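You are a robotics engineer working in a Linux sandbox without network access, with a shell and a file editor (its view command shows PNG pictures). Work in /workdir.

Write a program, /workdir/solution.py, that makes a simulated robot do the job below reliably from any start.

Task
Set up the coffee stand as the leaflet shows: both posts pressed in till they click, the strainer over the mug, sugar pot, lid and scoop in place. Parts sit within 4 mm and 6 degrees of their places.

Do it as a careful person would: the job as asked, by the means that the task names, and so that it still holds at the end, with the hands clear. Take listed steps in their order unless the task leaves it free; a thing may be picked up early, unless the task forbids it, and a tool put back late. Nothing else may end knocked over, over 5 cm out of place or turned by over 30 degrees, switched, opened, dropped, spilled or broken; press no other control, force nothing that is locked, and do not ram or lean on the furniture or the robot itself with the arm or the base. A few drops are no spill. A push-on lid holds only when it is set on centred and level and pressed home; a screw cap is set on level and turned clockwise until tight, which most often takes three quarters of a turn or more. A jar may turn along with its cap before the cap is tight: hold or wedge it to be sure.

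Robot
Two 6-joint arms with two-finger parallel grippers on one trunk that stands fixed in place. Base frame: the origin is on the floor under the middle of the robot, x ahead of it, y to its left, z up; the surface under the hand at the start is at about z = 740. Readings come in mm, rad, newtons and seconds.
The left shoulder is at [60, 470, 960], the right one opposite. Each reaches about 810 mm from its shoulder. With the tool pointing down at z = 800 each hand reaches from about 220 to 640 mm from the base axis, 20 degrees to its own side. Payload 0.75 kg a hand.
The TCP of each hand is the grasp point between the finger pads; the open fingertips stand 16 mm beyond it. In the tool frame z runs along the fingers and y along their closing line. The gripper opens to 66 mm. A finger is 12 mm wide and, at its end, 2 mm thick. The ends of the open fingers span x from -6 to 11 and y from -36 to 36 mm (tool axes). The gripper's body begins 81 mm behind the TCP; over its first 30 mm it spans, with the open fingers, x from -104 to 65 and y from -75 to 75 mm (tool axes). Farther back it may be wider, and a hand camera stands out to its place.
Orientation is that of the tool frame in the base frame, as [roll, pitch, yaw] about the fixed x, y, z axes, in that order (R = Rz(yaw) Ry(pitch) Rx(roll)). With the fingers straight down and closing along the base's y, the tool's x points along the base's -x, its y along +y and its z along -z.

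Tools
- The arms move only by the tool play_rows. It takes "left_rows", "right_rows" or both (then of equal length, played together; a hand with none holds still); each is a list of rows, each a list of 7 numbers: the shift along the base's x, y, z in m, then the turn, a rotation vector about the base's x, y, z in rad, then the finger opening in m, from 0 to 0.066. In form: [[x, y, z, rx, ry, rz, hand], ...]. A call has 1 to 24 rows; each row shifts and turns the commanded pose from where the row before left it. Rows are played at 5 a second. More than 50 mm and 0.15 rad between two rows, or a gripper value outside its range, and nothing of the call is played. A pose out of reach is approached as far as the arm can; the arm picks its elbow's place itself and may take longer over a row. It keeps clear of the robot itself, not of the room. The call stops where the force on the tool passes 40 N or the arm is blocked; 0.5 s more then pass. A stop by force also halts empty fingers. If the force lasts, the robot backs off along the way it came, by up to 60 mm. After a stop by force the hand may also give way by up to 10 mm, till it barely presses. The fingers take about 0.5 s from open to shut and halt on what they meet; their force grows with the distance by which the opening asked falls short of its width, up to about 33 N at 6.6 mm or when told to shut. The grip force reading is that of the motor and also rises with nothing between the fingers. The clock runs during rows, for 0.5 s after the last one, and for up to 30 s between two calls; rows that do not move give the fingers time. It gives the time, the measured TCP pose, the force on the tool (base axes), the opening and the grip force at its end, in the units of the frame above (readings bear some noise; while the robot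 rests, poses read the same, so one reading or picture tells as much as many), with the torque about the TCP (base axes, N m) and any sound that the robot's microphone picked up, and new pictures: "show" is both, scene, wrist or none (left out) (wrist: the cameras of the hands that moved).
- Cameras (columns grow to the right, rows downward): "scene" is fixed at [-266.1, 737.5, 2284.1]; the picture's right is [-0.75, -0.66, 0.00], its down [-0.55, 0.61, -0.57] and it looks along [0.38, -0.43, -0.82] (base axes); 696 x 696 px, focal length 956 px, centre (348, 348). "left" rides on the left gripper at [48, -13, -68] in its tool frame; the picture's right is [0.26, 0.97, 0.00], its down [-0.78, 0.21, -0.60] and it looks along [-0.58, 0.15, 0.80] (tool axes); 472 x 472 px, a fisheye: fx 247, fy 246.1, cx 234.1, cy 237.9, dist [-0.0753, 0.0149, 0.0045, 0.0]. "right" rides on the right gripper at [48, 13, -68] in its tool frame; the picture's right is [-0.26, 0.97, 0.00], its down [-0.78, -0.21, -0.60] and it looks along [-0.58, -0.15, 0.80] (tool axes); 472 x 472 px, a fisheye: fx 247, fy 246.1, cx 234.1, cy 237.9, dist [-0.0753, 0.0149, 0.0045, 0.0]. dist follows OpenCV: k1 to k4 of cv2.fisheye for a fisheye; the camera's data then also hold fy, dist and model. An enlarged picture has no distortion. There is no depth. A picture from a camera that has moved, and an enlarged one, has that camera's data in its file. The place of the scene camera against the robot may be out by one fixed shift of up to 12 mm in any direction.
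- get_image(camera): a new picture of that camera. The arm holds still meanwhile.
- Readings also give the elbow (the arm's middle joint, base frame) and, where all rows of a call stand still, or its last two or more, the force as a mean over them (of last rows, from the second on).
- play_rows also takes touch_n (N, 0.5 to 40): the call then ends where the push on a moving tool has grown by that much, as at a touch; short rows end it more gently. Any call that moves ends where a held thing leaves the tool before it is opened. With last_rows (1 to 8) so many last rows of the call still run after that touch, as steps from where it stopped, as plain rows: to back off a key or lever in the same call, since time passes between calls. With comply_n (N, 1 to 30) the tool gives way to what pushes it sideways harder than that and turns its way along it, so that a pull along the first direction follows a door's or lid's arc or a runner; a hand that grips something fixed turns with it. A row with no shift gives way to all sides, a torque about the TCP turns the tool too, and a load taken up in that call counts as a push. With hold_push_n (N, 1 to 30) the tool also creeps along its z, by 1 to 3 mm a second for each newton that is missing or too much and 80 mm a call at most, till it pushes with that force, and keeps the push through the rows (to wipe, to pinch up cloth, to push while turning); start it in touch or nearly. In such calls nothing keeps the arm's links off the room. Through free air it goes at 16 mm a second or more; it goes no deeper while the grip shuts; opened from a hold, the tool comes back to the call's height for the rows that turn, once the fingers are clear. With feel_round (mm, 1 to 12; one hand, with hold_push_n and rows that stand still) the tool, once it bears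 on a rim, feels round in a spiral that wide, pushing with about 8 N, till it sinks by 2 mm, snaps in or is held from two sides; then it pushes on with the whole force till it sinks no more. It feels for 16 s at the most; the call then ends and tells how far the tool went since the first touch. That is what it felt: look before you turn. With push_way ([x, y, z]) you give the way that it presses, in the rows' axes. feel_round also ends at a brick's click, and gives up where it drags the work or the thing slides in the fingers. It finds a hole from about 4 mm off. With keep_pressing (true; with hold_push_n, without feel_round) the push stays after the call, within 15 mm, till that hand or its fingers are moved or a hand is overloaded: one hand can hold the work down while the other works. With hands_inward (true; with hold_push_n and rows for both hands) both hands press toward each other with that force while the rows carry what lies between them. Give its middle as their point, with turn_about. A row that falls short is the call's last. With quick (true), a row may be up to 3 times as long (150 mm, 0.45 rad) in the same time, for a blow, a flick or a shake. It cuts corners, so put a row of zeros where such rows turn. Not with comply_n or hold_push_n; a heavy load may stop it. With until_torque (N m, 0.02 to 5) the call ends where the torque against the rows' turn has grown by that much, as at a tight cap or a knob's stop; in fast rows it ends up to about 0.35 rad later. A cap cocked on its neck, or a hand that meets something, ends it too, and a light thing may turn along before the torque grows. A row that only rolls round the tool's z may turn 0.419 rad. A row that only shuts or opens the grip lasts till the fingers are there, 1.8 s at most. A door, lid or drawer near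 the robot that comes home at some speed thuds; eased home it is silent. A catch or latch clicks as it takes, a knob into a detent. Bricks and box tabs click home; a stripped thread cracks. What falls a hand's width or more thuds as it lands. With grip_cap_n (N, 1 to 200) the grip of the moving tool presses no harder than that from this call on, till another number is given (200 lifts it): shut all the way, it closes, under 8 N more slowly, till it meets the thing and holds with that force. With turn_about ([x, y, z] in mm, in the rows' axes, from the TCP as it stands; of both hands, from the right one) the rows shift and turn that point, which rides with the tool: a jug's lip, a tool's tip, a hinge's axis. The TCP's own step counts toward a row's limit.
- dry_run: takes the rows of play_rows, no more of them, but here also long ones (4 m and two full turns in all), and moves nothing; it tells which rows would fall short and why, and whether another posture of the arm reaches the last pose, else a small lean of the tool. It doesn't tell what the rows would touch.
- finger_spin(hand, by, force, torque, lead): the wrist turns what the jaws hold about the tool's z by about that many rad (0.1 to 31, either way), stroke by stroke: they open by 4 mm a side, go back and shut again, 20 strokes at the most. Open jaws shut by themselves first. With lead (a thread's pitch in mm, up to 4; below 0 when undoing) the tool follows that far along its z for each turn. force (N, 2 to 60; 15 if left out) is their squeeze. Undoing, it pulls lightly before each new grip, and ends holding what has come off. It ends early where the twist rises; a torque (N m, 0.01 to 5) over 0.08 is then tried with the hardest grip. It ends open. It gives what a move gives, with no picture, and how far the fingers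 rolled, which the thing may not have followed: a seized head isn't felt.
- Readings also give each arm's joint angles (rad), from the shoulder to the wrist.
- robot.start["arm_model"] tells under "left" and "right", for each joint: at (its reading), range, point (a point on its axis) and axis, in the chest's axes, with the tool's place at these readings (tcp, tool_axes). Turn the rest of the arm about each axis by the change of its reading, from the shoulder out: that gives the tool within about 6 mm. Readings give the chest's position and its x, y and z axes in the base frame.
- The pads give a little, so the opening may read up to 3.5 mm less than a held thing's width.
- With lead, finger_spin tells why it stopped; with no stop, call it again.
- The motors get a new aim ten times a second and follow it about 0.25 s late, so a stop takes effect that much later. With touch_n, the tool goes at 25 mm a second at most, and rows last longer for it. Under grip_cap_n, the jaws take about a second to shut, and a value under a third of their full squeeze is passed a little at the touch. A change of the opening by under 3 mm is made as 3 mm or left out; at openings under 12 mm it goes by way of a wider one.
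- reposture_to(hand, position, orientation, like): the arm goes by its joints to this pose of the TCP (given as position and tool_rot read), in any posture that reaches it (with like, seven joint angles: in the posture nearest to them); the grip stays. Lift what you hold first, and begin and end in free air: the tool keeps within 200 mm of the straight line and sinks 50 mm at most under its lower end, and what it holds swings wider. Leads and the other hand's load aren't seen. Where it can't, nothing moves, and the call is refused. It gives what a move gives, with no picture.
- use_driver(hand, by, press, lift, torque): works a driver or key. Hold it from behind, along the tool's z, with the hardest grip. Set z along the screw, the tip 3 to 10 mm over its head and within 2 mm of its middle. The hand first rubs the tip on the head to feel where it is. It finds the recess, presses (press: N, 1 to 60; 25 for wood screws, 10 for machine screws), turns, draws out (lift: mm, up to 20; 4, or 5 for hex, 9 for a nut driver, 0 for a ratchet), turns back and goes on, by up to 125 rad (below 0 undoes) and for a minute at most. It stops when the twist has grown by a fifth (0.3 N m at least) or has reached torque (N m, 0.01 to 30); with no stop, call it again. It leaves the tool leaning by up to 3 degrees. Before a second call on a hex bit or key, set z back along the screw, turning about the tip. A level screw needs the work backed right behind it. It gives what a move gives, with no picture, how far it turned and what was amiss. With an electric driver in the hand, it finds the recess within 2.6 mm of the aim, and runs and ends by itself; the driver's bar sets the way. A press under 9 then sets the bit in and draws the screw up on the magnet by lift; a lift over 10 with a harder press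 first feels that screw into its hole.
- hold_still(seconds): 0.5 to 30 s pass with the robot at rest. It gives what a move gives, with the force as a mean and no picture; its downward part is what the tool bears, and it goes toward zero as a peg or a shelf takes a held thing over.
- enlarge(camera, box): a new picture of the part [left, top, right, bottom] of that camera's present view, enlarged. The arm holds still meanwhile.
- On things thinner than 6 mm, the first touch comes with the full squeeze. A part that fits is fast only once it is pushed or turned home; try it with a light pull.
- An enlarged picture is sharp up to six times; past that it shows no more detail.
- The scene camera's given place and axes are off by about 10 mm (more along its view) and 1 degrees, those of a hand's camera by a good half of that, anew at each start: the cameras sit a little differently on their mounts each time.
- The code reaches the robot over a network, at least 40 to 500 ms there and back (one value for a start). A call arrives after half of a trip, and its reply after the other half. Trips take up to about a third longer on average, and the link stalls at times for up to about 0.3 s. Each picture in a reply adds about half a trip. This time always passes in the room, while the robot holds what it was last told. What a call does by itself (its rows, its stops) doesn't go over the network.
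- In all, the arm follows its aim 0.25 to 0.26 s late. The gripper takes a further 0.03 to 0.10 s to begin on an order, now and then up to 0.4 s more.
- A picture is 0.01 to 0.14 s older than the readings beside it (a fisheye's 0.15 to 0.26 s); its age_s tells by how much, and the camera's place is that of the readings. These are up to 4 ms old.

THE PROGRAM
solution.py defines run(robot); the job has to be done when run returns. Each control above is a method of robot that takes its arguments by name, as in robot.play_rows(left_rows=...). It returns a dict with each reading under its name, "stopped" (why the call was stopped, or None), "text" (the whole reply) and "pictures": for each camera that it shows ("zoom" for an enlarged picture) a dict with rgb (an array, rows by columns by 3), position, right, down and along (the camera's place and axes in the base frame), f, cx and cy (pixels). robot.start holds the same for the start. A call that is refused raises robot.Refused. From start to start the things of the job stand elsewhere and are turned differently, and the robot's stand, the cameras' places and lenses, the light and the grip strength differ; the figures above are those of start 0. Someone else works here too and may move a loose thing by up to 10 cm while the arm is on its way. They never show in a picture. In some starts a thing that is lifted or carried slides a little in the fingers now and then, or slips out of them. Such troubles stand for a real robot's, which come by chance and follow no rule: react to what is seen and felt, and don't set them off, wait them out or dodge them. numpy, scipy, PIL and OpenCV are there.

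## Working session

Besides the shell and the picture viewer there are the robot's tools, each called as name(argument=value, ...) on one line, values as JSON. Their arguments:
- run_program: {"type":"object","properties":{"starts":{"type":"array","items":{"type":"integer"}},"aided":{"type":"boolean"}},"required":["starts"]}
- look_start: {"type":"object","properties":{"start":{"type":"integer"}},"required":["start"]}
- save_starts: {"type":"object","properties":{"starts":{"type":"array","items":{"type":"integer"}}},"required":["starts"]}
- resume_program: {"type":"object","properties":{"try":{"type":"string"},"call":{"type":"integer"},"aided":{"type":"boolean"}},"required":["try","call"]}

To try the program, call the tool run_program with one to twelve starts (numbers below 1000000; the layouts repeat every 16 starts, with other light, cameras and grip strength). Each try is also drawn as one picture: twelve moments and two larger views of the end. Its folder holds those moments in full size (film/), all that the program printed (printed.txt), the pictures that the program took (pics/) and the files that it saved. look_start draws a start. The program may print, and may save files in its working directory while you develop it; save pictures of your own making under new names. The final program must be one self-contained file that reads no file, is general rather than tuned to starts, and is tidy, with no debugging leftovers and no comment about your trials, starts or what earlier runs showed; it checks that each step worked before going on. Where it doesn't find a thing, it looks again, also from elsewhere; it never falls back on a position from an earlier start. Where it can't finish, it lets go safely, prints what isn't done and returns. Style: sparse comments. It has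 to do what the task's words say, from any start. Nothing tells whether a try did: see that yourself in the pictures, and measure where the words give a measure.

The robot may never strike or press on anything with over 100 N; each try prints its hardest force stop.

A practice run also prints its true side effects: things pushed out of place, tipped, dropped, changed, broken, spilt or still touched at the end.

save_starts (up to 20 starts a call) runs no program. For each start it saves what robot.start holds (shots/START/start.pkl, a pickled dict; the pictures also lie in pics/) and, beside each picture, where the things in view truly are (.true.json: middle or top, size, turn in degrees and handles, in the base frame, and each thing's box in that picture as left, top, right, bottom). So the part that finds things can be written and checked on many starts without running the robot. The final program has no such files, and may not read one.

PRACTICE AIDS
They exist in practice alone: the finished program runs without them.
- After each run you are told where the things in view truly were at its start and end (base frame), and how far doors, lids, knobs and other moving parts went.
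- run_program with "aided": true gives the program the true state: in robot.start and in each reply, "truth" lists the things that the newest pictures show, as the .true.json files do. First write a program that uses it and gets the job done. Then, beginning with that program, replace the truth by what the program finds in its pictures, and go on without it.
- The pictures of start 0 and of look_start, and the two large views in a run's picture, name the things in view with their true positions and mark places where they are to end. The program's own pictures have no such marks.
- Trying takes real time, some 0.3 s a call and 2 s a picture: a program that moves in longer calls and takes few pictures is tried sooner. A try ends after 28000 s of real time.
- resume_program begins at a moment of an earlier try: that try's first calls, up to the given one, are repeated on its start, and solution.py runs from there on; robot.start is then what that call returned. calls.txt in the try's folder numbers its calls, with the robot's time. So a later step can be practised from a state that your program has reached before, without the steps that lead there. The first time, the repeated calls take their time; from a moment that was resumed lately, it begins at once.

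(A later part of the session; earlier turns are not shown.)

View /workdir/runs/015_start0/film.png

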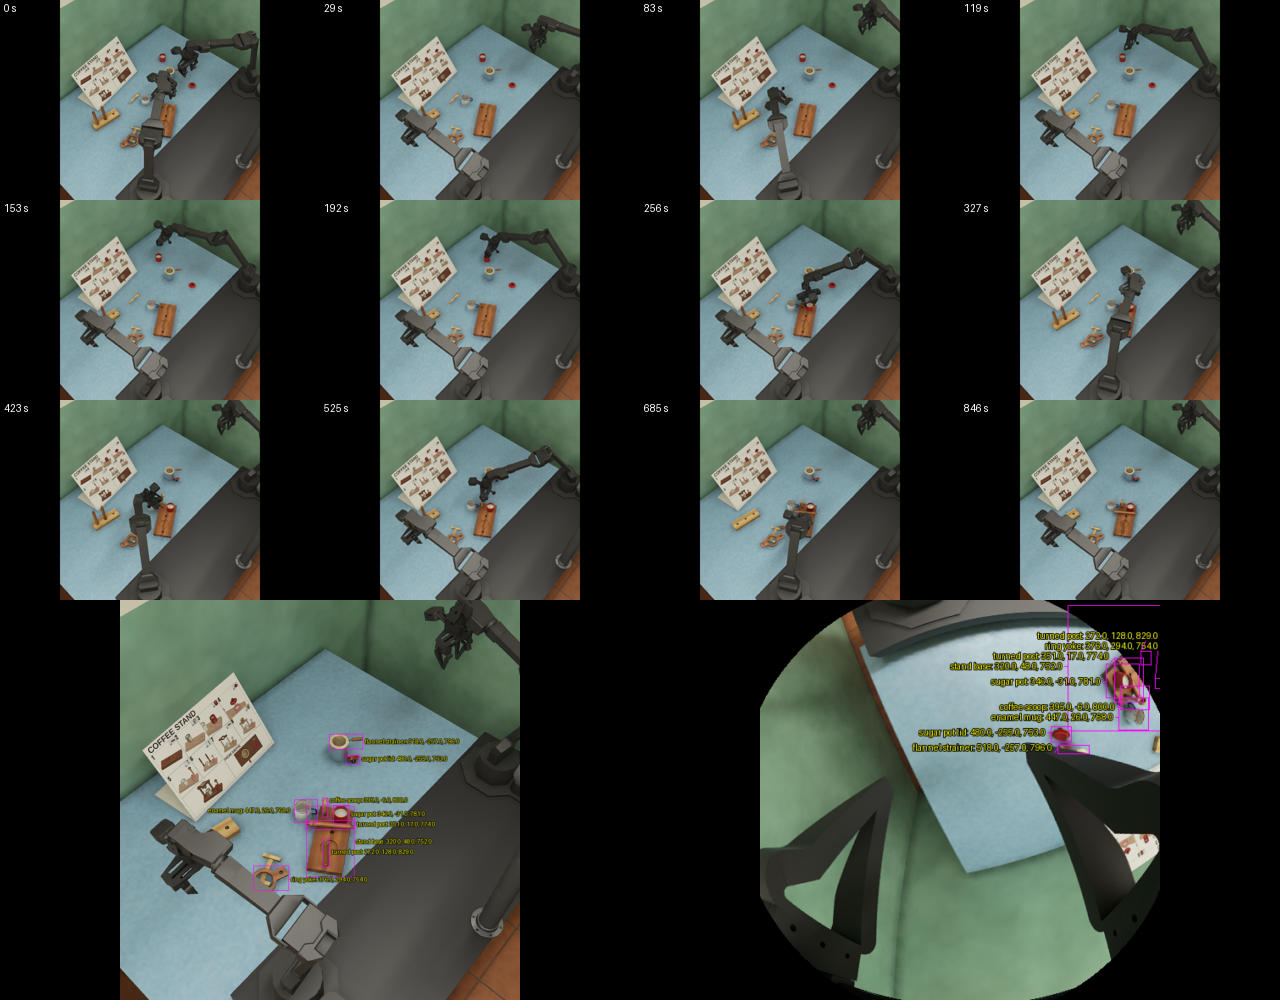

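```bash
cd /workdir; cat dev/ev.sh; cat dev/log.py; for s in 0 7; do echo "=== $s"; grep -E "DROP|=====|SETBACK|REMEDY|patience|PLAN" runs/015_start$s/log.txt | cut -c1-220; done
```

```text
for r in $*; do echo == $r; grep -E "SETBACK|STOP|REMEDY|drawn|REFUSED|DROP|=====|Trace|Error| press |thud|find .* [1-9]\.[0-9]* up" runs/$r/log.txt | grep -v "#26 " | cut -c1-170 | sed 's/  */ /g'; done
import sys,re,glob
run=glob.glob(f'/workdir/runs/*{sys.argv[1]}')[-1]; t0=float(sys.argv[2]) if len(sys.argv)>2 else 0; t1=float(sys.argv[3]) if len(sys.argv)>3 else 1e9; lvl=int(sys.argv[4]) if len(sys.argv)>4 else 1
first=None
for l in open(run+'/log.txt'):
    try: t=float(l.split()[0])
    except: print(l[:200].rstrip()); continue
    if not t0<=t<=t1: continue
    l=re.sub(r'\s+',' ',l).replace('[ ','[').replace(' ]',']').replace('-0. ','0 ').replace('. ',' ').replace('.]',']').replace(' [0.0s]','')
    if ' see ' in l:
        if lvl==0 or ' None q0.00' in l: continue
        m=re.search(r' d\[(.*?)\]\[(.*?)\]',l); d=[abs(float(x)) for x in m[1].split()]; a=[abs(float(x)) for x in m[2].split()]
        if lvl==1 and ('#26 ' in l or ' None ' in l or (' True ' in l and max(d)<1.5 and max(a[:2])<1.5)): continue
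    if lvl<2 and (' settle ' in l or '#26 ' in l): continue
    print(l[:190])
=== 0
  45.0 #26 PLAN mug left cost1.4 w55.5 gc0.3 lean28>28 to base[300.8  78.6 758.3] [1.3s]
  90.6 #37 PLAN mug left cost0.5 w55.5 gc0.0 lean28>28 to base[300.   78.3 758. ] [0.0s]
  93.8 #38 DROP mug 2 of 8 [364.5  40.  823.8]
  93.8 #38 SETBACK the mug is not where it was
 100.7 #41 DROP found mug (array([448.,  26., 768.]), array([ 0., -0., -1.]), None) [([447.0, 26.0, 768.0], 0)]
 100.7 #41 route: out of patience 0
 100.7 #41 PLAN mug none [0.9s]
 100.7 #41 route: out of patience 0
 100.7 #41 PLAN mug none [0.8s]
 100.7 #41 REMEDY make_room mug False [0.8s]
 100.7 #41 REMEDY open_route mug True [0.8s]
 100.7 #41 route: out of patience 0
 100.7 #41 PLAN mug none [1.1s]
 100.7 #41 route: out of patience 0
 100.7 #41 PLAN mug none [1.0s]
 100.7 #41 REMEDY make_room mug False [1.0s]
 100.7 #41 PLAN mug none [2.1s]
 100.7 #41 route: out of patience 0
 100.7 #41 PLAN post_a none [0.2s]
 100.7 #41 route: out of patience 0
 100.7 #41 PLAN post_b none [0.0s]
 100.7 #41 REMEDY rake mug False [2.5s]
 100.7 #41 REMEDY open_route mug False [3.6s]
 100.7 #41 ===== mug no hand can bring the mug there
 100.7 #41 PLAN pot right cost0.4 w49 gc0.0 lean28>28 to base[345.3 -29.2 757.8] [0.1s]
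 139.2 #57 PLAN pot right cost0.2 w49 gc0.0 lean28>28 to base[345.9 -28.7 757.8] [0.1s]
 142.3 #58 DROP pot 2 of 20 [ 644.  -234.2  814.4]
 142.3 #58 SETBACK the pot is not where it was
 149.1 #61 DROP found pot (array([ 713., -321.,  763.]), array([-0.,  0.,  1.]), None) [([713.0, -322.0, 763.0], 0)]
 149.1 #61 PLAN pot right cost0.8 w49 gc0.0 lean28>28 to base[345.9 -28.7 757.8] [0.1s]
 179.0 #77 SETBACK the pot is not where it was
 182.2 #79 DROP found pot (array([ 664., -360.,  763.]), array([ 0., -0.,  1.]), None) [([664.0, -361.0, 763.0], 0)]
 182.2 #79 PLAN pot right cost0.2 w49 gc0.0 lean20>20 to base[346.  -28.7 757.8] [0.1s]
 210.2 #95 PLAN pot right cost0.1 w49 gc0.0 lean23>21 to base[346.  -28.6 757.8] [0.1s]
 267.8 #125 ===== pot
 267.8 #125 PLAN lid right cost0.1 w15.8 gc0.0 lean10>10 to pot[343.8 -29.4 797.3] [0.2s]
 307.9 #146 PLAN lid right cost0.0 w15.8 gc0.0 lean9>10 to pot[343.6 -29.2 797.3] [0.1s]
 311.7 #147 DROP lid 8 of 9 [352.4 -27.1 843.9]
 311.7 #147 SETBACK the lid is not where it was
 338.7 #158 DROP found lid (array([ 479., -247.,  755.]), array([-0.1,  0.7, -0.7]), None) [([480.0, -255.0, 753.0], 136)]
 338.7 #158 route: out of patience 0
 338.7 #158 PLAN lid none [0.8s]
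 338.7 #158 route: out of patience 0
 338.7 #158 PLAN lid none [0.3s]
 338.7 #158 REMEDY make_room lid False [0.3s]
 338.7 #158 REMEDY open_route lid True [0.3s]
 338.7 #158 route: out of patience 0
 338.7 #158 PLAN lid none [0.6s]
 338.7 #158 route: out of patience 0
 338.7 #158 PLAN lid none [0.5s]
 338.7 #158 REMEDY make_room lid False [0.5s]
 338.7 #158 PLAN lid none [1.4s]
 338.7 #158 route: out of patience 0
 338.7 #158 PLAN post_a none [0.0s]
 338.7 #158 route: out of patience 0
 338.7 #158 PLAN post_b none [0.0s]
 338.7 #158 REMEDY rake lid False [1.6s]
 338.7 #158 REMEDY open_route lid False [2.0s]
 338.7 #158 ===== lid no hand can bring the lid there
 338.7 #158 route: out of patience 0
 338.7 #158 PLAN scoop left cost8.4 w12 gc0.4 lean30>30 to None[495.  471.9 746. ] [4.1s]
 374.0 #171 route: out of patience 0
 374.0 #171 PLAN scoop left cost7.4 w12 gc0.0 lean31>30 to None[495.  471.9 746. ] [2.4s]
 382.9 #172 DROP scoop 14 of 21 [493.6 420.5 923.9]
 382.9 #172 SETBACK the scoop is not where it was
 391.0 #176 DROP found scoop (array([439., 365., 746.]), array([ 0.,  1., -0.]), None) [([443.0, 363.0, 746.0], 90)]
 391.0 #176 PLAN scoop left cost5.0 w12 gc0.2 lean35>55 to base[393.7  -4.6 747.8] [3.2s]
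 415.1 #188 route: out of patience 0
 415.1 #188 PLAN scoop left cost4.3 w12 gc0.0 lean35>55 to base[393.8  -4.6 747.8] [2.5s]
 448.8 #205 PLAN scoop right cost0.4 w30 gc0.3 lean10>10 to base[394.5  -5.9 748. ] [0.0s]
 494.8 #227 PLAN scoop right cost0.0 w30 gc0.0 lean9>10 to base[394.2  -5.7 747.9] [0.0s]
 525.0 #245 ===== scoop
 525.0 #245 PLAN post_b left cost0.0 w17.2 gc0.0 lean10>10 to base[330.7  28.4 750.1] [0.1s]
 560.6 #263 PLAN post_b left cost0.0 w17.2 gc0.0 lean10>10 to base[330.6  28.3 750.1] [0.1s]
 566.1 #264 DROP post_b 13 of 21 [ 356.    40.9 1024.6]
 566.1 #264 SETBACK the post_b is not where it was
 582.4 #271 DROP found post_b (array([361.,  24., 753.]), array([-0.,  1.,  0.]), None) [([351.0, 17.0, 774.0], 91), ([610.0, 300.0, 827.0], 0)]
 582.4 #271 PLAN post_b none [6.9s]
 582.4 #271 PLAN post_b none [6.5s]
 582.4 #271 REMEDY make_room post_b False [6.5s]
 582.4 #271 REMEDY open_route post_b True [6.5s]
 582.4 #271 PLAN post_b none [9.1s]
 582.4 #271 PLAN post_b none [8.0s]
 582.4 #271 REMEDY make_room post_b False [8.0s]
 582.4 #271 PLAN post_b none [20.8s]
 582.4 #271 route: out of patience 0
 582.4 #271 PLAN post_a none [0.0s]
 582.4 #271 REMEDY rake post_b False [20.9s]
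 582.4 #271 REMEDY open_route post_b False [28.8s]
 582.4 #271 ===== post_b no hand can bring the post_b there
 582.4 #271 PLAN post_a left cost0.1 w17.2 gc0.0 lean10>10 to base[269.7 127.2 750. ] [0.1s]
 643.9 #287 PLAN post_a left cost0.0 w17.2 gc0.0 lean10>10 to base[269.7 127.3 750. ] [0.1s]
 648.6 #288 DROP post_a 10 of 14 [278.8 126.3 889.9]
 648.6 #288 SETBACK the post_a is not where it was
 653.1 #291 DROP found post_a (array([339., 166., 770.]), array([0. , 0.9, 0.3]), None) [([351.0, 17.0, 774.0], 91), ([342.0, 165.0, 767.0], 75)]
 653.1 #291 PLAN post_a left cost1.6 w17.2 gc0.8 lean28>44 to base[269.6 127.4 749.8] [2.5s]
 691.0 #309 PLAN post_a left cost0.5 w17.2 gc0.0 lean30>44 to base[269.7 127.2 749.8] [0.1s]
 726.0 #329 ===== post_a
 740.2 #335 route: out of patience 0
 740.2 #335 PLAN mug none [1.2s]
 740.2 #335 route: out of patience 0
 740.2 #335 PLAN mug none [0.7s]
 740.2 #335 REMEDY make_room mug False [0.7s]
 740.2 #335 PLAN mug none [1.7s]
 740.2 #335 route: out of patience 0
 740.2 #335 PLAN post_b none [0.0s]
 740.2 #335 REMEDY rake mug False [1.8s]
 740.2 #335 REMEDY open_route mug False [2.5s]
 740.2 #335 ===== mug no hand can bring the mug there
 740.2 #335 route: out of patience 0
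 740.2 #335 PLAN lid none [0.4s]
 740.2 #335 route: out of patience 0
 740.2 #335 PLAN lid none [0.4s]
 740.2 #335 REMEDY make_room lid False [0.4s]
 740.2 #335 PLAN lid none [1.3s]
 740.2 #335 route: out of patience 0
 740.2 #335 PLAN post_b none [0.0s]
 740.2 #335 REMEDY rake lid False [1.3s]
 740.2 #335 REMEDY open_route lid False [1.7s]
 740.2 #335 ===== lid no hand can bring the lid there
 740.2 #335 PLAN post_b none [10.5s]
 740.2 #335 PLAN post_b none [11.1s]
 740.2 #335 REMEDY make_room post_b False [11.1s]
 740.2 #335 PLAN post_b none [11.9s]
 740.2 #335 REMEDY rake post_b False [11.9s]
 740.2 #335 REMEDY open_route post_b False [23.0s]
 740.2 #335 ===== post_b no hand can bring the post_b there
 790.0 #343 route: out of patience 0
 790.0 #343 PLAN mug none [0.8s]
 790.0 #343 route: out of patience 0
 790.0 #343 PLAN mug none [0.8s]
 790.0 #343 REMEDY make_room mug False [0.8s]
 790.0 #343 PLAN mug none [2.1s]
 790.0 #343 route: out of patience 0
 790.0 #343 PLAN post_b none [0.0s]
 790.0 #343 REMEDY rake mug False [2.2s]
 790.0 #343 REMEDY open_route mug False [3.0s]
 790.0 #343 ===== mug no hand can bring the mug there
 790.0 #343 route: out of patience 0
 790.0 #343 PLAN lid none [0.5s]
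 790.0 #343 route: out of patience 0
 790.0 #343 PLAN lid none [0.5s]
 790.0 #343 REMEDY make_room lid False [0.5s]
 790.0 #343 PLAN lid none [1.5s]
 790.0 #343 route: out of patience 0
 790.0 #343 PLAN post_b none [0.0s]
 790.0 #343 REMEDY rake lid False [1.5s]
 790.0 #343 REMEDY open_route lid False [2.0s]
 790.0 #343 ===== lid no hand can bring the lid there
 790.0 #343 PLAN post_b none [10.4s]
 790.0 #343 PLAN post_b none [9.8s]
 790.0 #343 REMEDY make_room post_b False [9.8s]
 790.0 #343 PLAN post_b none [12.5s]
 790.0 #343 REMEDY rake post_b False [12.6s]
 790.0 #343 REMEDY open_route post_b False [22.3s]
 790.0 #343 ===== post_b no hand can bring the post_b there
=== 7
  42.9 #26 PLAN mug right cost1.5 w55.5 gc0.0 lean41>41 to base[491.9  78.5 757.9] [1.8s]
  89.1 #38 PLAN mug right cost1.1 w55.5 gc0.0 lean42>42 to base[492.   78.7 757.9] [0.0s]
  92.5 #39 DROP mug 5 of 16 [447.6 -61.4 813. ]
  92.5 #39 SETBACK the mug is not where it was
 121.5 #48 DROP found mug (array([ 433., -161.,  767.]), array([-0.,  0., -1.]), None) [([429.0, -163.0, 768.0], 0)]
 121.5 #48 route: out of patience 0
 121.5 #48 PLAN mug none [0.7s]
 121.5 #48 route: out of patience 0
 121.5 #48 PLAN mug none [0.5s]
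 121.5 #48 REMEDY make_room mug False [0.5s]
 121.5 #48 REMEDY open_route mug True [0.5s]
 121.5 #48 route: out of patience 0
 121.5 #48 PLAN mug none [0.9s]
 121.5 #48 route: out of patience 0
 121.5 #48 PLAN mug none [0.9s]
 121.5 #48 REMEDY make_room mug False [0.9s]
 121.5 #48 PLAN mug none [2.7s]
 121.5 #48 route: out of patience 0
 121.5 #48 PLAN post_a none [0.2s]
 121.5 #48 route: out of patience 0
 121.5 #48 PLAN post_b none [0.0s]
 121.5 #48 REMEDY rake mug False [4.0s]
 121.5 #48 REMEDY open_route mug False [4.9s]
 121.5 #48 ===== mug no hand can bring the mug there
 121.5 #48 PLAN pot left cost0.3 w49 gc0.0 lean20>20 to base[392.3 139.4 758.2] [0.1s]
 146.0 #57 SETBACK the pot lies elsewhere
 146.0 #57 PLAN pot left cost0.4 w49 gc0.0 lean20>20 to base[392.3 139.3 758.1] [0.1s]
 168.7 #70 PLAN pot left cost0.1 w49 gc0.0 lean20>20 to base[392.5 139.4 758.1] [0.1s]
 172.1 #71 DROP pot 5 of 15 [400.5  16.5 810.9]
 172.1 #71 SETBACK the pot is not where it was
 184.2 #76 DROP found pot (array([403., -28., 763.]), array([-0.,  0.,  1.]), None) [([399.0, -31.0, 763.0], 0)]
 184.2 #76 PLAN pot left cost0.2 w49 gc0.0 lean20>20 to base[392.1 139.7 757.9] [0.1s]
 214.4 #92 PLAN pot left cost0.1 w49 gc0.0 lean20>20 to base[392.1 139.7 757.9] [0.1s]
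 237.5 #107 ===== pot
 237.5 #107 PLAN lid right cost1.1 w15.8 gc0.0 lean35>35 to pot[390.8 138.7 797.1] [0.1s]
 267.3 #123 PLAN lid right cost0.6 w15.8 gc0.0 lean35>36 to pot[390.7 138.7 797.1] [0.1s]
 270.1 #124 DROP lid 2 of 11 [529.2  32.4 813.5]
 270.1 #124 SETBACK the lid is not where it was
 274.8 #127 DROP found lid (array([597., -58., 753.]), array([-0.,  0.,  1.]), None) [([593.0, -62.0, 753.0], 0)]
 274.8 #127 PLAN lid right cost1.2 w15.8 gc0.0 lean35>35 to pot[392.  139.4 797.9] [0.1s]
 307.2 #145 PLAN lid right cost0.6 w15.8 gc0.0 lean37>36 to pot[392.1 139.5 797.9] [0.0s]
 346.4 #167 ===== lid
 346.4 #167 route: out of patience 0
 346.4 #167 PLAN scoop left cost7.1 w12 gc1.5 lean22>22 to None[275. 394. 746.] [5.1s]
 378.4 #181 route: out of patience 0
 378.4 #181 PLAN scoop left cost5.4 w12 gc0.0 lean22>22 to None[275. 394. 746.] [2.3s]
 401.1 #190 PLAN scoop left cost2.2 w12 gc0.4 lean37>55 to base[365.9  92.5 748. ] [0.0s]
 426.5 #204 PLAN scoop left cost1.3 w12 gc0.0 lean38>54 to base[365.8  92.5 748. ] [0.0s]
 431.8 #205 DROP scoop 10 of 26 [391.  315.8 922.5]
 431.8 #205 SETBACK the scoop is not where it was
 437.8 #208 DROP found scoop (array([365., 395., 746.]), array([-0.,  1.,  0.]), None) [([364.0, 392.0, 746.0], 90)]
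 437.8 #208 PLAN scoop left cost2.4 w12 gc0.7 lean37>55 to base[365.5  92.1 747.9] [0.1s]
 443.6 #211 SETBACK the scoop lies elsewhere
 443.6 #211 PLAN scoop left cost2.7 w12 gc0.2 lean35>55 to base[365.5  92.  747.9] [0.6s]
 464.9 #224 PLAN scoop left cost2.2 w12 gc0.0 lean36>55 to base[365.5  92.  747.9] [0.1s]
 504.9 #248 ===== scoop
 504.9 #248 PLAN post_b left cost0.4 w17.2 gc0.0 lean28>28 to base[544.   57.1 750. ] [0.1s]
 532.6 #263 PLAN post_b left cost0.2 w17.2 gc0.0 lean28>28 to base[544.3  57.4 749.7] [0.0s]
 536.6 #264 DROP post_b 7 of 20 [ 619.1  252.3 1020.8]
 536.6 #264 SETBACK the post_b is not where it was
 542.0 #267 DROP found post_b (array([662., 398., 782.]), array([0. , 1. , 0.2]), None) [([701.0, 420.0, 750.0], 91), ([596.0, 363.0, 827.0], 0)]
 542.0 #267 PLAN post_b left cost2.6 w17.2 gc0.0 lean31>90 to base[544.3  57.4 749.7] [0.0s]
 547.3 #271 SETBACK the post_b lies elsewhere
 547.3 #271 PLAN post_b none [0.9s]
 547.3 #271 PLAN post_b left cost2.2 w17.2 gc0.8 lean31>62 to base[544.4  57.4 749.7] [0.1s]
 547.3 #271 PLAN post_b left cost2.2 w17.2 gc0.8 lean31>62 to base[544.4  57.4 749.7] [0.1s]
 547.3 #271 PLAN post_a left cost0.5 w17.2 gc0.0 lean10>10 to base[436.9 101.2 749.8] [0.1s]
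 547.3 #271 PLAN post_a left cost0.5 w17.2 gc0.0 lean10>10 to base[436.9 101.2 749.8] [0.1s]
 575.1 #284 PLAN post_a left cost0.5 w17.2 gc0.0 lean10>10 to base[436.9 101.2 749.8] [0.1s]
 578.1 #285 DROP post_a 4 of 10 [492.8 161.8 881.1]
 578.1 #285 SETBACK the post_a is not where it was
 582.1 #288 DROP found post_a (array([516., 185., 773.]), array([0., 1., 0.]), None) [([701.0, 420.0, 750.0], 91), ([522.0, 190.0, 762.0], 80)]
 582.1 #288 PLAN post_a left cost1.6 w17.2 gc0.0 lean38>51 to base[437.4 101.1 750.1] [0.1s]
 592.3 #294 SETBACK the post_a lies elsewhere
 592.3 #294 PLAN post_a left cost1.6 w17.2 gc0.0 lean18>62 to base[436.9 100.8 750.8] [0.2s]
 632.1 #314 PLAN post_a left cost1.5 w17.2 gc0.0 lean18>62 to base[437.2 101.  750.1] [0.1s]
 670.9 #334 REMEDY make_room post_b True [10.9s]
 670.9 #334 REMEDY open_route post_b True [10.9s]
 670.9 #334 PLAN post_b left cost2.2 w17.2 gc0.8 lean31>62 to base[544.6  56.8 750. ] [0.1s]
 679.5 #340 SETBACK the post_b lies elsewhere
 679.5 #340 route: out of patience 0
 679.5 #340 PLAN post_b left cost8.2 w17.2 gc0.8 lean24>21 to None[320.  499.  751.4] [0.8s]
 721.7 #361 route: out of patience 0
 721.7 #361 PLAN post_b left cost7.2 w17.2 gc0.0 lean22>22 to None[320.  499.  751.4] [0.8s]
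 750.4 #374 PLAN post_b left cost2.1 w17.2 gc0.8 lean30>62 to base[545.2  56.7 749.9] [0.1s]
 783.6 #393 PLAN post_b left cost1.1 w17.2 gc0.0 lean29>63 to base[545.3  56.8 749.9] [0.0s]
 854.4 #436 ===== post_b
 858.8 #437 SETBACK the left arm stopped: out of reach
 903.0 #461 ===== post_a
 903.0 #461 PLAN yoke left cost0.4 w48.5 gc0.3 lean12>20 to base[490.8  79.8 894.1] [0.3s]
 930.5 #477 PLAN yoke left cost0.1 w48.5 gc0.0 lean12>20 to base[490.5  79.8 894.2] [0.0s]
 934.5 #478 DROP yoke 8 of 19 [455.  170.1 936.3]
 934.5 #478 SETBACK the yoke is not where it was
 939.7 #481 DROP found yoke (array([437., 226., 757.]), array([-0.1, -0. ,  1. ]), None) [([436.0, 223.0, 763.0], 7)]
 939.7 #481 PLAN yoke left cost0.4 w11.5 gc0.2 lean13>20 to base[489.9  79.  894.1] [0.1s]
 965.2 #495 PLAN yoke left cost0.1 w11.5 gc0.0 lean13>20 to base[490.1  78.9 893.9] [0.0s]
 996.0 #514 ===== yoke
 996.0 #514 route: out of patience 0
 996.0 #514 PLAN strainer right cost5.7 w11.4 gc0.0 lean41>41 to yoke[490.3  78.8 904.9] [1.2s]
1032.1 #532 SETBACK the strainer is not where it was
1036.6 #534 DROP found strainer (array([ 667., -192.,  796.]), array([ 0., -0.,  1.]), None) [([664.0, -197.0, 796.0], 0)]
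1036.6 #534 route: out of patience 0
1036.6 #534 PLAN strainer right cost5.6 w11.4 gc0.0 lean41>41 to yoke[490.1  78.8 905. ] [0.1s]
1058.2 #546 SETBACK the strainer is not where it was
1062.7 #548 DROP found strainer (array([ 668., -192.,  796.]), array([ 0., -0.,  1.]), None) [([664.0, -197.0, 796.0], 0)]
1062.7 #548 route: out of patience 0
1062.7 #548 PLAN strainer right cost5.7 w11.4 gc0.0 lean41>41 to yoke[490.2  79.  905.1] [0.1s]
1088.7 #561 SETBACK the strainer is not where it was
1093.2 #563 DROP found strainer (array([ 667., -191.,  796.]), array([ 0., -0.,  1.]), None) [([664.0, -197.0, 796.0], 0)]
1093.2 #563 route: out of patience 0
1093.2 #563 PLAN strainer right cost5.7 w11.4 gc0.0 lean41>41 to yoke[490.3  79.1 905.2] [0.2s]
1114.5 #574 route: out of patience 0
1114.5 #574 PLAN strainer right cost5.0 w11.4 gc0.0 lean41>41 to yoke[490.4  79.2 905.2] [0.3s]
1160.3 #599 SETBACK the strainer is not where it was
1164.2 #601 DROP found strainer (array([468.,  72., 880.]), array([-0.,  0.,  1.]), 'yoke') [([468.0, 69.0, 883.0], 0)]
1164.2 #601 PLAN strainer left cost1.3 w11.4 gc0.0 lean36>35 to yoke[491.   80.5 904.9] [0.0s]
1200.6 #619 PLAN strainer left cost0.8 w11.4 gc0.0 lean35>35 to yoke[491.2  80.2 905. ] [0.0s]
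1206.5 #620 DROP strainer 12 of 21 [548.1  17.6 975.1]
1206.5 #620 SETBACK the strainer is not where it was
1212.4 #623 DROP found strainer (array([623., -77., 773.]), array([ 0. , -0.1, -1. ]), None) [([619.0, -82.0, 774.0], 174)]
1212.4 #623 route: out of patience 0
1212.4 #623 PLAN strainer none [0.2s]
1212.4 #623 route: out of patience 0
1212.4 #623 PLAN strainer none [0.3s]
1212.4 #623 REMEDY make_room strainer False [0.3s]
1212.4 #623 REMEDY open_route strainer True [0.3s]
1212.4 #623 route: out of patience 0
1212.4 #623 PLAN strainer none [0.5s]
1212.4 #623 route: out of patience 0
1212.4 #623 PLAN strainer none [0.5s]
1212.4 #623 REMEDY make_room strainer False [0.5s]
1212.4 #623 PLAN strainer none [1.2s]
1212.4 #623 REMEDY rake strainer False [1.5s]
1212.4 #623 REMEDY open_route strainer False [1.9s]
1212.4 #623 ===== strainer no hand can bring the strainer there
1229.9 #629 route: out of patience 0
1229.9 #629 PLAN mug none [1.1s]
1229.9 #629 route: out of patience 0
1229.9 #629 PLAN mug none [0.9s]
1229.9 #629 REMEDY make_room mug False [0.9s]
1229.9 #629 PLAN mug none [2.8s]
1229.9 #629 REMEDY rake mug False [3.9s]
1229.9 #629 REMEDY open_route mug False [4.8s]
1229.9 #629 ===== mug no hand can bring the mug there
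1229.9 #629 route: out of patience 0
1229.9 #629 PLAN strainer none [0.4s]
1229.9 #629 route: out of patience 0
1229.9 #629 PLAN strainer none [0.4s]
1229.9 #629 REMEDY make_room strainer False [0.4s]
1229.9 #629 PLAN strainer none [0.8s]
1229.9 #629 REMEDY rake strainer False [1.0s]
1229.9 #629 REMEDY open_route strainer False [1.4s]
1229.9 #629 ===== strainer no hand can bring the strainer there
1257.5 #637 route: out of patience 0
1257.5 #637 PLAN mug none [1.3s]
1257.5 #637 route: out of patience 0
1257.5 #637 PLAN mug none [1.1s]
1257.5 #637 REMEDY make_room mug False [1.1s]
1257.5 #637 PLAN mug none [3.9s]
1257.5 #637 REMEDY rake mug False [4.7s]
1257.5 #637 REMEDY open_route mug False [5.8s]
1257.5 #637 ===== mug no hand can bring the mug there
1257.5 #637 route: out of patience 0
1257.5 #637 PLAN strainer none [0.3s]
1257.5 #637 route: out of patience 0
1257.5 #637 PLAN strainer none [0.4s]
1257.5 #637 REMEDY make_room strainer False [0.4s]
1257.5 #637 PLAN strainer none [0.6s]
1257.5 #637 REMEDY rake strainer False [0.7s]
1257.5 #637 REMEDY open_route strainer False [1.1s]
1257.5 #637 ===== strainer no hand can bring the strainer there
```

```bash
cd /workdir; sed -i '/out of patience/d' src/g_plan.py; for s in 9 6; do echo "=== $s"; grep -E "DROP|=====|SETBACK|REMEDY.*True|PLAN.*cost" runs/015_start$s/log.txt | sed 's/array(//g; s/  */ /g; s/\. / /g; s/\.,/,/g; s/ \[[0-9.]*s\]//' | cut -c1-150 | awk '{k=$3" "$4" "$5; if (!($3=="PLAN" && k==p)) print; p=k}' | head -150; done
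```

```text
=== 9
 45.9 #26 PLAN mug right cost0.7 w55.5 gc0.4 lean20>20 to base[460.6 -8.2 757.9]
 103.0 #41 DROP mug 9 of 20 [492.6 -85.6 819.7]
 103.0 #41 SETBACK the mug is not where it was
 116.0 #46 DROP found mug ([ 462, -183, 764.]), [-0.8, 0.6, -0.1]), None) [([451.0, -179.0, 768.0], 0)]
 116.0 #46 PLAN mug right cost8.5 w55.5 gc0.3 lean11>10 to None[ 266.4 -110.1 767.5]
 131.2 #52 SETBACK the mug lies elsewhere
 131.2 #52 PLAN mug right cost0.3 w55.5 gc0.1 lean20>20 to base[460.8 -8.7 758.1]
 179.9 #79 ===== mug
 179.9 #79 PLAN pot right cost0.5 w49 gc0.0 lean28>28 to base[568.6 -51.9 757.9]
 208.8 #92 DROP pot 15 of 16 [567.8 -51.2 832.9]
 208.8 #92 SETBACK the pot is not where it was
 213.6 #95 DROP found pot ([568, -52, 781.]), [ 0, -0, 1.]), 'base') [([562.0, -55.0, 781.0], 0)]
 213.6 #95 ===== pot
 213.6 #95 PLAN lid right cost0.6 w15.8 gc0.0 lean35>35 to pot[568.4 -52.1 798 ]
 242.3 #109 DROP lid 21 of 24 [568.8 -52.2 856.6]
 242.3 #109 SETBACK the lid is not where it was
 252.2 #113 DROP found lid ([ 562, -179, 751.]), [ 0 , 0.7, -0.7]), None) [([553.0, -181.0, 754.0], 137)]
 252.2 #113 REMEDY open_route lid True
 252.2 #113 ===== lid no hand can bring the lid there
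 252.2 #113 PLAN scoop left cost5.7 w30 gc2.5 lean35>71 to base[585.5 -0.7 748 ]
 272.5 #118 SETBACK the scoop lies elsewhere
 272.5 #118 PLAN scoop left cost6.2 w12 gc0.2 lean20>20 to None[ 295 -156.9 746 ]
 302.7 #131 DROP scoop 5 of 17 [420.6 0.7 841.8]
 302.7 #131 SETBACK the scoop is not where it was
 306.9 #134 DROP found scoop ([491, 91, 746.]), [-0, -1, -0.]), None) [([484.0, 89.0, 746.0], 90)]
 306.9 #134 PLAN scoop left cost6.1 w12 gc0.0 lean20>20 to None[ 295 -156.9 746 ]
 351.4 #156 PLAN scoop right cost2.4 w12 gc0.2 lean35>55 to base[585.5 -0.7 748.1]
 463.1 #217 ===== scoop
 463.1 #217 PLAN post_a left cost0.8 w17.2 gc0.0 lean35>35 to base[516.7 -22.3 749.7]
 502.5 #233 DROP post_a 15 of 19 [516.7 -22.6 902.9]
 502.5 #233 SETBACK the post_a is not where it was
 507.1 #236 DROP found post_a ([ 452, -102, 760.]), [ 0 , 1 , -0.2]), None) [([441.0, -101.0, 764.0], 104), ([570.0, 262.0, 827.0], 0)]
 507.1 #236 PLAN post_a right cost2.7 w17.2 gc0.8 lean36>70 to base[517.2 -22.6 750.3]
 577.0 #270 ===== post_a
 577.0 #270 PLAN post_b left cost0.1 w17.2 gc0.0 lean10>10 to base[404 4.1 750 ]
 617.2 #289 DROP post_b 3 of 13 [526.6 149.7 931.7]
 617.2 #289 SETBACK the post_b is not where it was
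 621.4 #292 DROP found post_b ([587, 365, 752.]), [-0, 1, -0.]), None) [([510.0, -24.0, 829.0], 0), ([571.0, 353.0, 771.0], 93)]
 621.4 #292 REMEDY open_route post_b True
 621.4 #292 PLAN post_b left cost4.6 w17.2 gc0.8 lean23>70 to base[403.7 4 750 ]
 709.8 #332 SETBACK the post_b is not where it was
 742.4 #344 DROP found post_b ([404, 4, 829.]), [ 0, -0, 1.]), 'base') [([510.0, -24.0, 829.0], 0), ([396.0, 2.0, 829.0], 180)]
 757.0 #351 SETBACK the post_b is not where it was
 796.1 #365 DROP found post_b ([405, 4, 829.]), [ 0, -0, 1.]), 'base') [([510.0, -24.0, 829.0], 0), ([396.0, 2.0, 829.0], 180)]
 800.0 #368 SETBACK the post_b is not where it was
 830.9 #380 DROP found post_b ([405, 4, 829.]), [ 0, -0, 1.]), 'base') [([510.0, -24.0, 829.0], 0), ([396.0, 2.0, 829.0], 180)]
 841.4 #385 SETBACK the post_b is not where it was
 880.9 #399 DROP found post_b ([405, 4, 829.]), [ 0, -0, 1.]), 'base') [([510.0, -24.0, 829.0], 0), ([396.0, 2.0, 829.0], 180)]
 885.6 #402 SETBACK the post_b is not where it was
 919.3 #414 DROP found post_b ([405, 4, 829.]), [ 0, -0, 1.]), 'base') [([510.0, -24.0, 829.0], 0), ([396.0, 2.0, 829.0], 180)]
 929.8 #419 SETBACK the post_b is not where it was
 929.8 #419 ===== post_b it would not stay in its place
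 975.1 #437 DROP found post_b ([405, 4, 829.]), [ 0, -0, 1.]), 'base') [([510.0, -24.0, 829.0], 0), ([396.0, 2.0, 829.0], 180)]
 975.1 #437 ===== lid no hand can bring the lid there
 990.2 #442 SETBACK the post_b is not where it was
1014.5 #450 DROP found post_b ([511, -25, 796.]), [-0 , 1 , 0.2]), None) [([510.0, -24.0, 829.0], 0), ([396.0, 2.0, 829.0], 180)]
1014.5 #450 PLAN post_b right cost1.8 w17.2 gc0.0 lean27>51 to base[405.2 3.2 750.4]
1034.2 #456 SETBACK the post_b is not where it was
=== 6
 43.9 #26 PLAN mug right cost1.4 w55.5 gc0.2 lean41>41 to base[513.8 14.7 757.9]
 97.7 #40 DROP mug 3 of 34 [ 473.2 -346.5 798.2]
 97.7 #40 SETBACK the mug is not where it was
 104.0 #43 DROP found mug ([ 510, -378, 769.]), [-0.1, 0.1, -1 ]), None) [([495.0, -375.0, 768.0], 0)]
 104.0 #43 PLAN mug right cost8.7 w55.5 gc0.3 lean43>42 to None[388.7 -77.2 767.5]
 111.4 #47 SETBACK the mug lies elsewhere
 111.4 #47 PLAN mug right cost1.1 w55.5 gc0.3 lean35>35 to base[512.8 14.1 757.6]
 167.6 #77 ===== mug
 167.6 #77 PLAN pot left cost1.5 w49 gc0.0 lean41>41 to base[623.2 52.2 758.2]
 205.2 #95 DROP pot 8 of 20 [485.7 29.9 878.7]
 205.2 #95 SETBACK the pot is not where it was
 217.9 #100 DROP found pot ([404, 96, 763.]), [ 0, 1, -0.]), None) [([403.0, 95.0, 764.0], 89)]
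 217.9 #100 PLAN pot left cost7.1 w49 gc0.0 lean1>0 to None[275.1 83.5 764.5]
 287.5 #133 SETBACK the pot is not where it was
 293.9 #136 DROP found pot ([296, 88, 763.]), [0, 1, 0.]), None) [([299.0, 87.0, 764.0], 89)]
 293.9 #136 PLAN pot left cost7.1 w49 gc0.0 lean1>0 to None[283.5 -24.9 764.5]
 393.5 #185 ===== pot
 393.5 #185 PLAN lid left cost1.2 w15.8 gc0.0 lean41>41 to pot[621.2 53 797.5]
 422.0 #199 DROP lid 3 of 12 [476.5 -70.9 832.4]
 422.0 #199 SETBACK the lid is not where it was
 427.5 #202 DROP found lid ([ 363, -112, 753.]), [-0, 0, 1.]), None) [([364.0, -111.0, 753.0], 0)]
 427.5 #202 PLAN lid left cost1.2 w15.8 gc0.0 lean41>41 to pot[621.5 53 798 ]
 502.4 #241 ===== lid
 502.4 #241 PLAN scoop left cost6.4 w12 gc0.0 lean28>62 to block[576.2 194.8 748.3]
 547.6 #256 SETBACK the left arm stopped: stopped in row 13 (left hand): the force on the tool changed by as much as was asked; the commanded pose now
 547.6 #256 PLAN scoop left cost6.7 w12 gc0.4 lean23>70 to block[576.4 194.9 748 ]
 643.5 #305 SETBACK the scoop is not where it was
 732.5 #343 DROP found scoop None [([575.0, 194.0, 797.0], 6)]
 732.5 #343 ===== scoop the scoop is nowhere to be seen
 732.5 #343 PLAN post_a left cost0.7 w17.2 gc0.0 lean35>35 to base[564.1 42.5 750.1]
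 774.7 #365 DROP post_a 1 of 17 [583.9 316.4 968.5]
 774.7 #365 SETBACK the post_a is not where it was
 781.2 #368 DROP found post_a ([622, 300, 749.]), [-0 , 1 , -0.1]), None) [([587.0, 317.0, 827.0], 0), ([583.0, 256.0, 827.0], 0)]
 781.2 #368 REMEDY open_route post_a True
 781.2 #368 PLAN post_a left cost10.1 w17.2 gc0.8 lean18>19 to None[251.6 55.5 751.4]
 781.2 #368 PLAN post_b left cost0.2 w17.2 gc0.0 lean20>20 to block[580.2 196.6 748.3]
 855.9 #402 DROP found post_a None [([588.0, 316.0, 827.0], 0), ([303.0, 496.0, 1104.0], 21)]
 855.9 #402 PLAN post_b left cost0.1 w17.2 gc0.0 lean1>20 to block[580.5 196.5 748 ]
 968.2 #468 SETBACK the post_b does not go in
 968.2 #468 PLAN post_b left cost0.1 w17.2 gc0.0 lean24>24 to block[573.3 180.4 747.8]
 970.4 #469 DROP post_b 2 of 5 [573.2 178.8 887.5]
 970.4 #469 SETBACK the post_b is not where it was
 974.8 #472 DROP found post_b ([630, 315, 757.]), [0 , 1 , 0.1]), None) [([583.0, 282.0, 827.0], 0), ([578.0, 175.0, 841.0], 0)]
 974.8 #472 PLAN post_b left cost2.0 w17.2 gc0.0 lean41>75 to block[573.3 180 748 ]
1026.1 #495 SETBACK the left arm stopped: out of reach
1026.1 #495 PLAN post_b left cost1.5 w17.2 gc0.0 lean78>75 to block[573.4 166 748.5]
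1172.2 #572 SETBACK the left arm cannot reach that far
1172.2 #572 PLAN post_b left cost0.2 w17.2 gc0.0 lean21>20 to block[573.4 166 748 ]
1179.3 #576 SETBACK the post_b is not where it was
1183.5 #578 DROP found post_b ([567, 156, 769.]), [-0, 1, -0.]), None) [([590.0, 30.0, 774.0], 92), ([566.0, 156.0, 771.0], 92)]
1183.5 #578 PLAN post_b left cost2.7 w17.2 gc0.8 lean36>70 to block[591.2 173.8 748.2]
1309.1 #653 SETBACK the post_b does not go in
1309.1 #653 PLAN post_b left cost1.6 w17.2 gc0.0 lean74>74 to block[591.2 174 748 ]
1350.7 #674 SETBACK the left arm cannot reach that far
1350.7 #674 PLAN post_b left cost1.5 w17.2 gc0.0 lean76>74 to block[655.3 172.6 747.9]
1453.3 #738 SETBACK the post_b does not go in
1453.3 #738 PLAN post_b left cost1.7 w17.2 gc0.0 lean78>78 to block[655.3 172.6 748 ]
1583.5 #812 SETBACK the post_b does not go in
1583.5 #812 PLAN post_b left cost2.2 w17.2 gc0.0 lean92>90 to block[671.2 179.4 748 ]
1583.5 #812 SETBACK no free way for the left arm
1583.5 #812 PLAN post_b left cost2.4 w17.2 gc0.0 lean92>90 to block[671.2 179.4 748 ]
1704.2 #885 SETBACK the post_b does not go in
1704.2 #885 PLAN post_b left cost7.0 w17.2 gc0.0 lean102>9 to None[251.6 55.5 751.4]
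1755.3 #911 ===== post_a the post_b did not get there
1755.3 #911 PLAN post_b left cost0.7 w17.2 gc0.0 lean42>48 to block[671.2 179.7 748 ]
1880.4 #979 SETBACK the post_b does not go in
1880.4 #979 PLAN post_b left cost0.7 w17.2 gc0.0 lean50>49 to block[640.1 264.6 748.1]
2001.1 #1047 SETBACK the post_b does not go in
2001.1 #1047 PLAN post_b left cost0.7 w17.2 gc0.0 lean50>50 to block[661.3 209.5 748 ]
2111.8 #1113 SETBACK the post_b does not go in
2111.8 #1113 PLAN post_b left cost0.8 w17.2 gc0.0 lean52>51 to block[643.1 267.7 747.8]
2228.4 #1178 SETBACK the post_b does not go in
2228.4 #1178 PLAN post_b left cost0.8 w17.2 gc0.0 lean54>53 to block[663.3 211.4 747.9]
2338.6 #1242 SETBACK the post_b does not go in
2338.6 #1242 PLAN post_b left cost0.9 w17.2 gc0.0 lean55>54 to block[647.4 266.9 748 ]
2453.2 #1307 SETBACK the post_b does not go in
2453.2 #1307 PLAN post_b left cost0.9 w17.2 gc0.0 lean55>55 to block[682.2 151.3 748 ]
2568.1 #1371 SETBACK the post_b does not go in
2568.1 #1371 PLAN post_b left cost0.9 w17.2 gc0.0 lean57>56 to block[660.4 229.7 748 ]
2675.5 #1434 SETBACK the post_b does not go in
2675.5 #1434 PLAN post_b left cost1.2 w17.2 gc0.0 lean57>57 to block[662.4 231.4 748 ]
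2794.8 #1499 SETBACK the post_b does not go in
2794.8 #1499 PLAN post_b left cost1.3 w17.2 gc0.0 lean58>58 to block[665.2 227.3 748.1]
2921.8 #1571 ===== post_b
3076.2 #1641 DROP found scoop None [([699.0, 90.0, 797.0], 13)]
3076.2 #1641 ===== scoop the scoop is nowhere to be seen
3108.2 #1653 DROP found post_a ([596, 29, 766.]), [0, 1, 0.]), None) [([590.0, 30.0, 774.0], 92), ([462.0, -12.0, 829.0], 0)]
3108.2 #1653 PLAN post_a left cost4.6 w17.2 gc0.8 lean52>39 to base[565 42.8 750.1]
3131.4 #1657 SETBACK the post_a lies elsewhere
3131.4 #1657 ===== post_a no hand can bring the post_a there
3319.0 #1727 DROP found scoop None [([699.0, 90.0, 797.0], 13)]
3319.0 #1727 ===== scoop the scoop is nowhere to be seen
3350.6 #1739 DROP found post_a ([594, 28, 768.]), [ 0, 1, -0.]), None) [([590.0, 30.0, 774.0], 92), ([462.0, -12.0, 829.0], 0)]
3350.6 #1739 ===== post_a no hand can bring the post_a there
```

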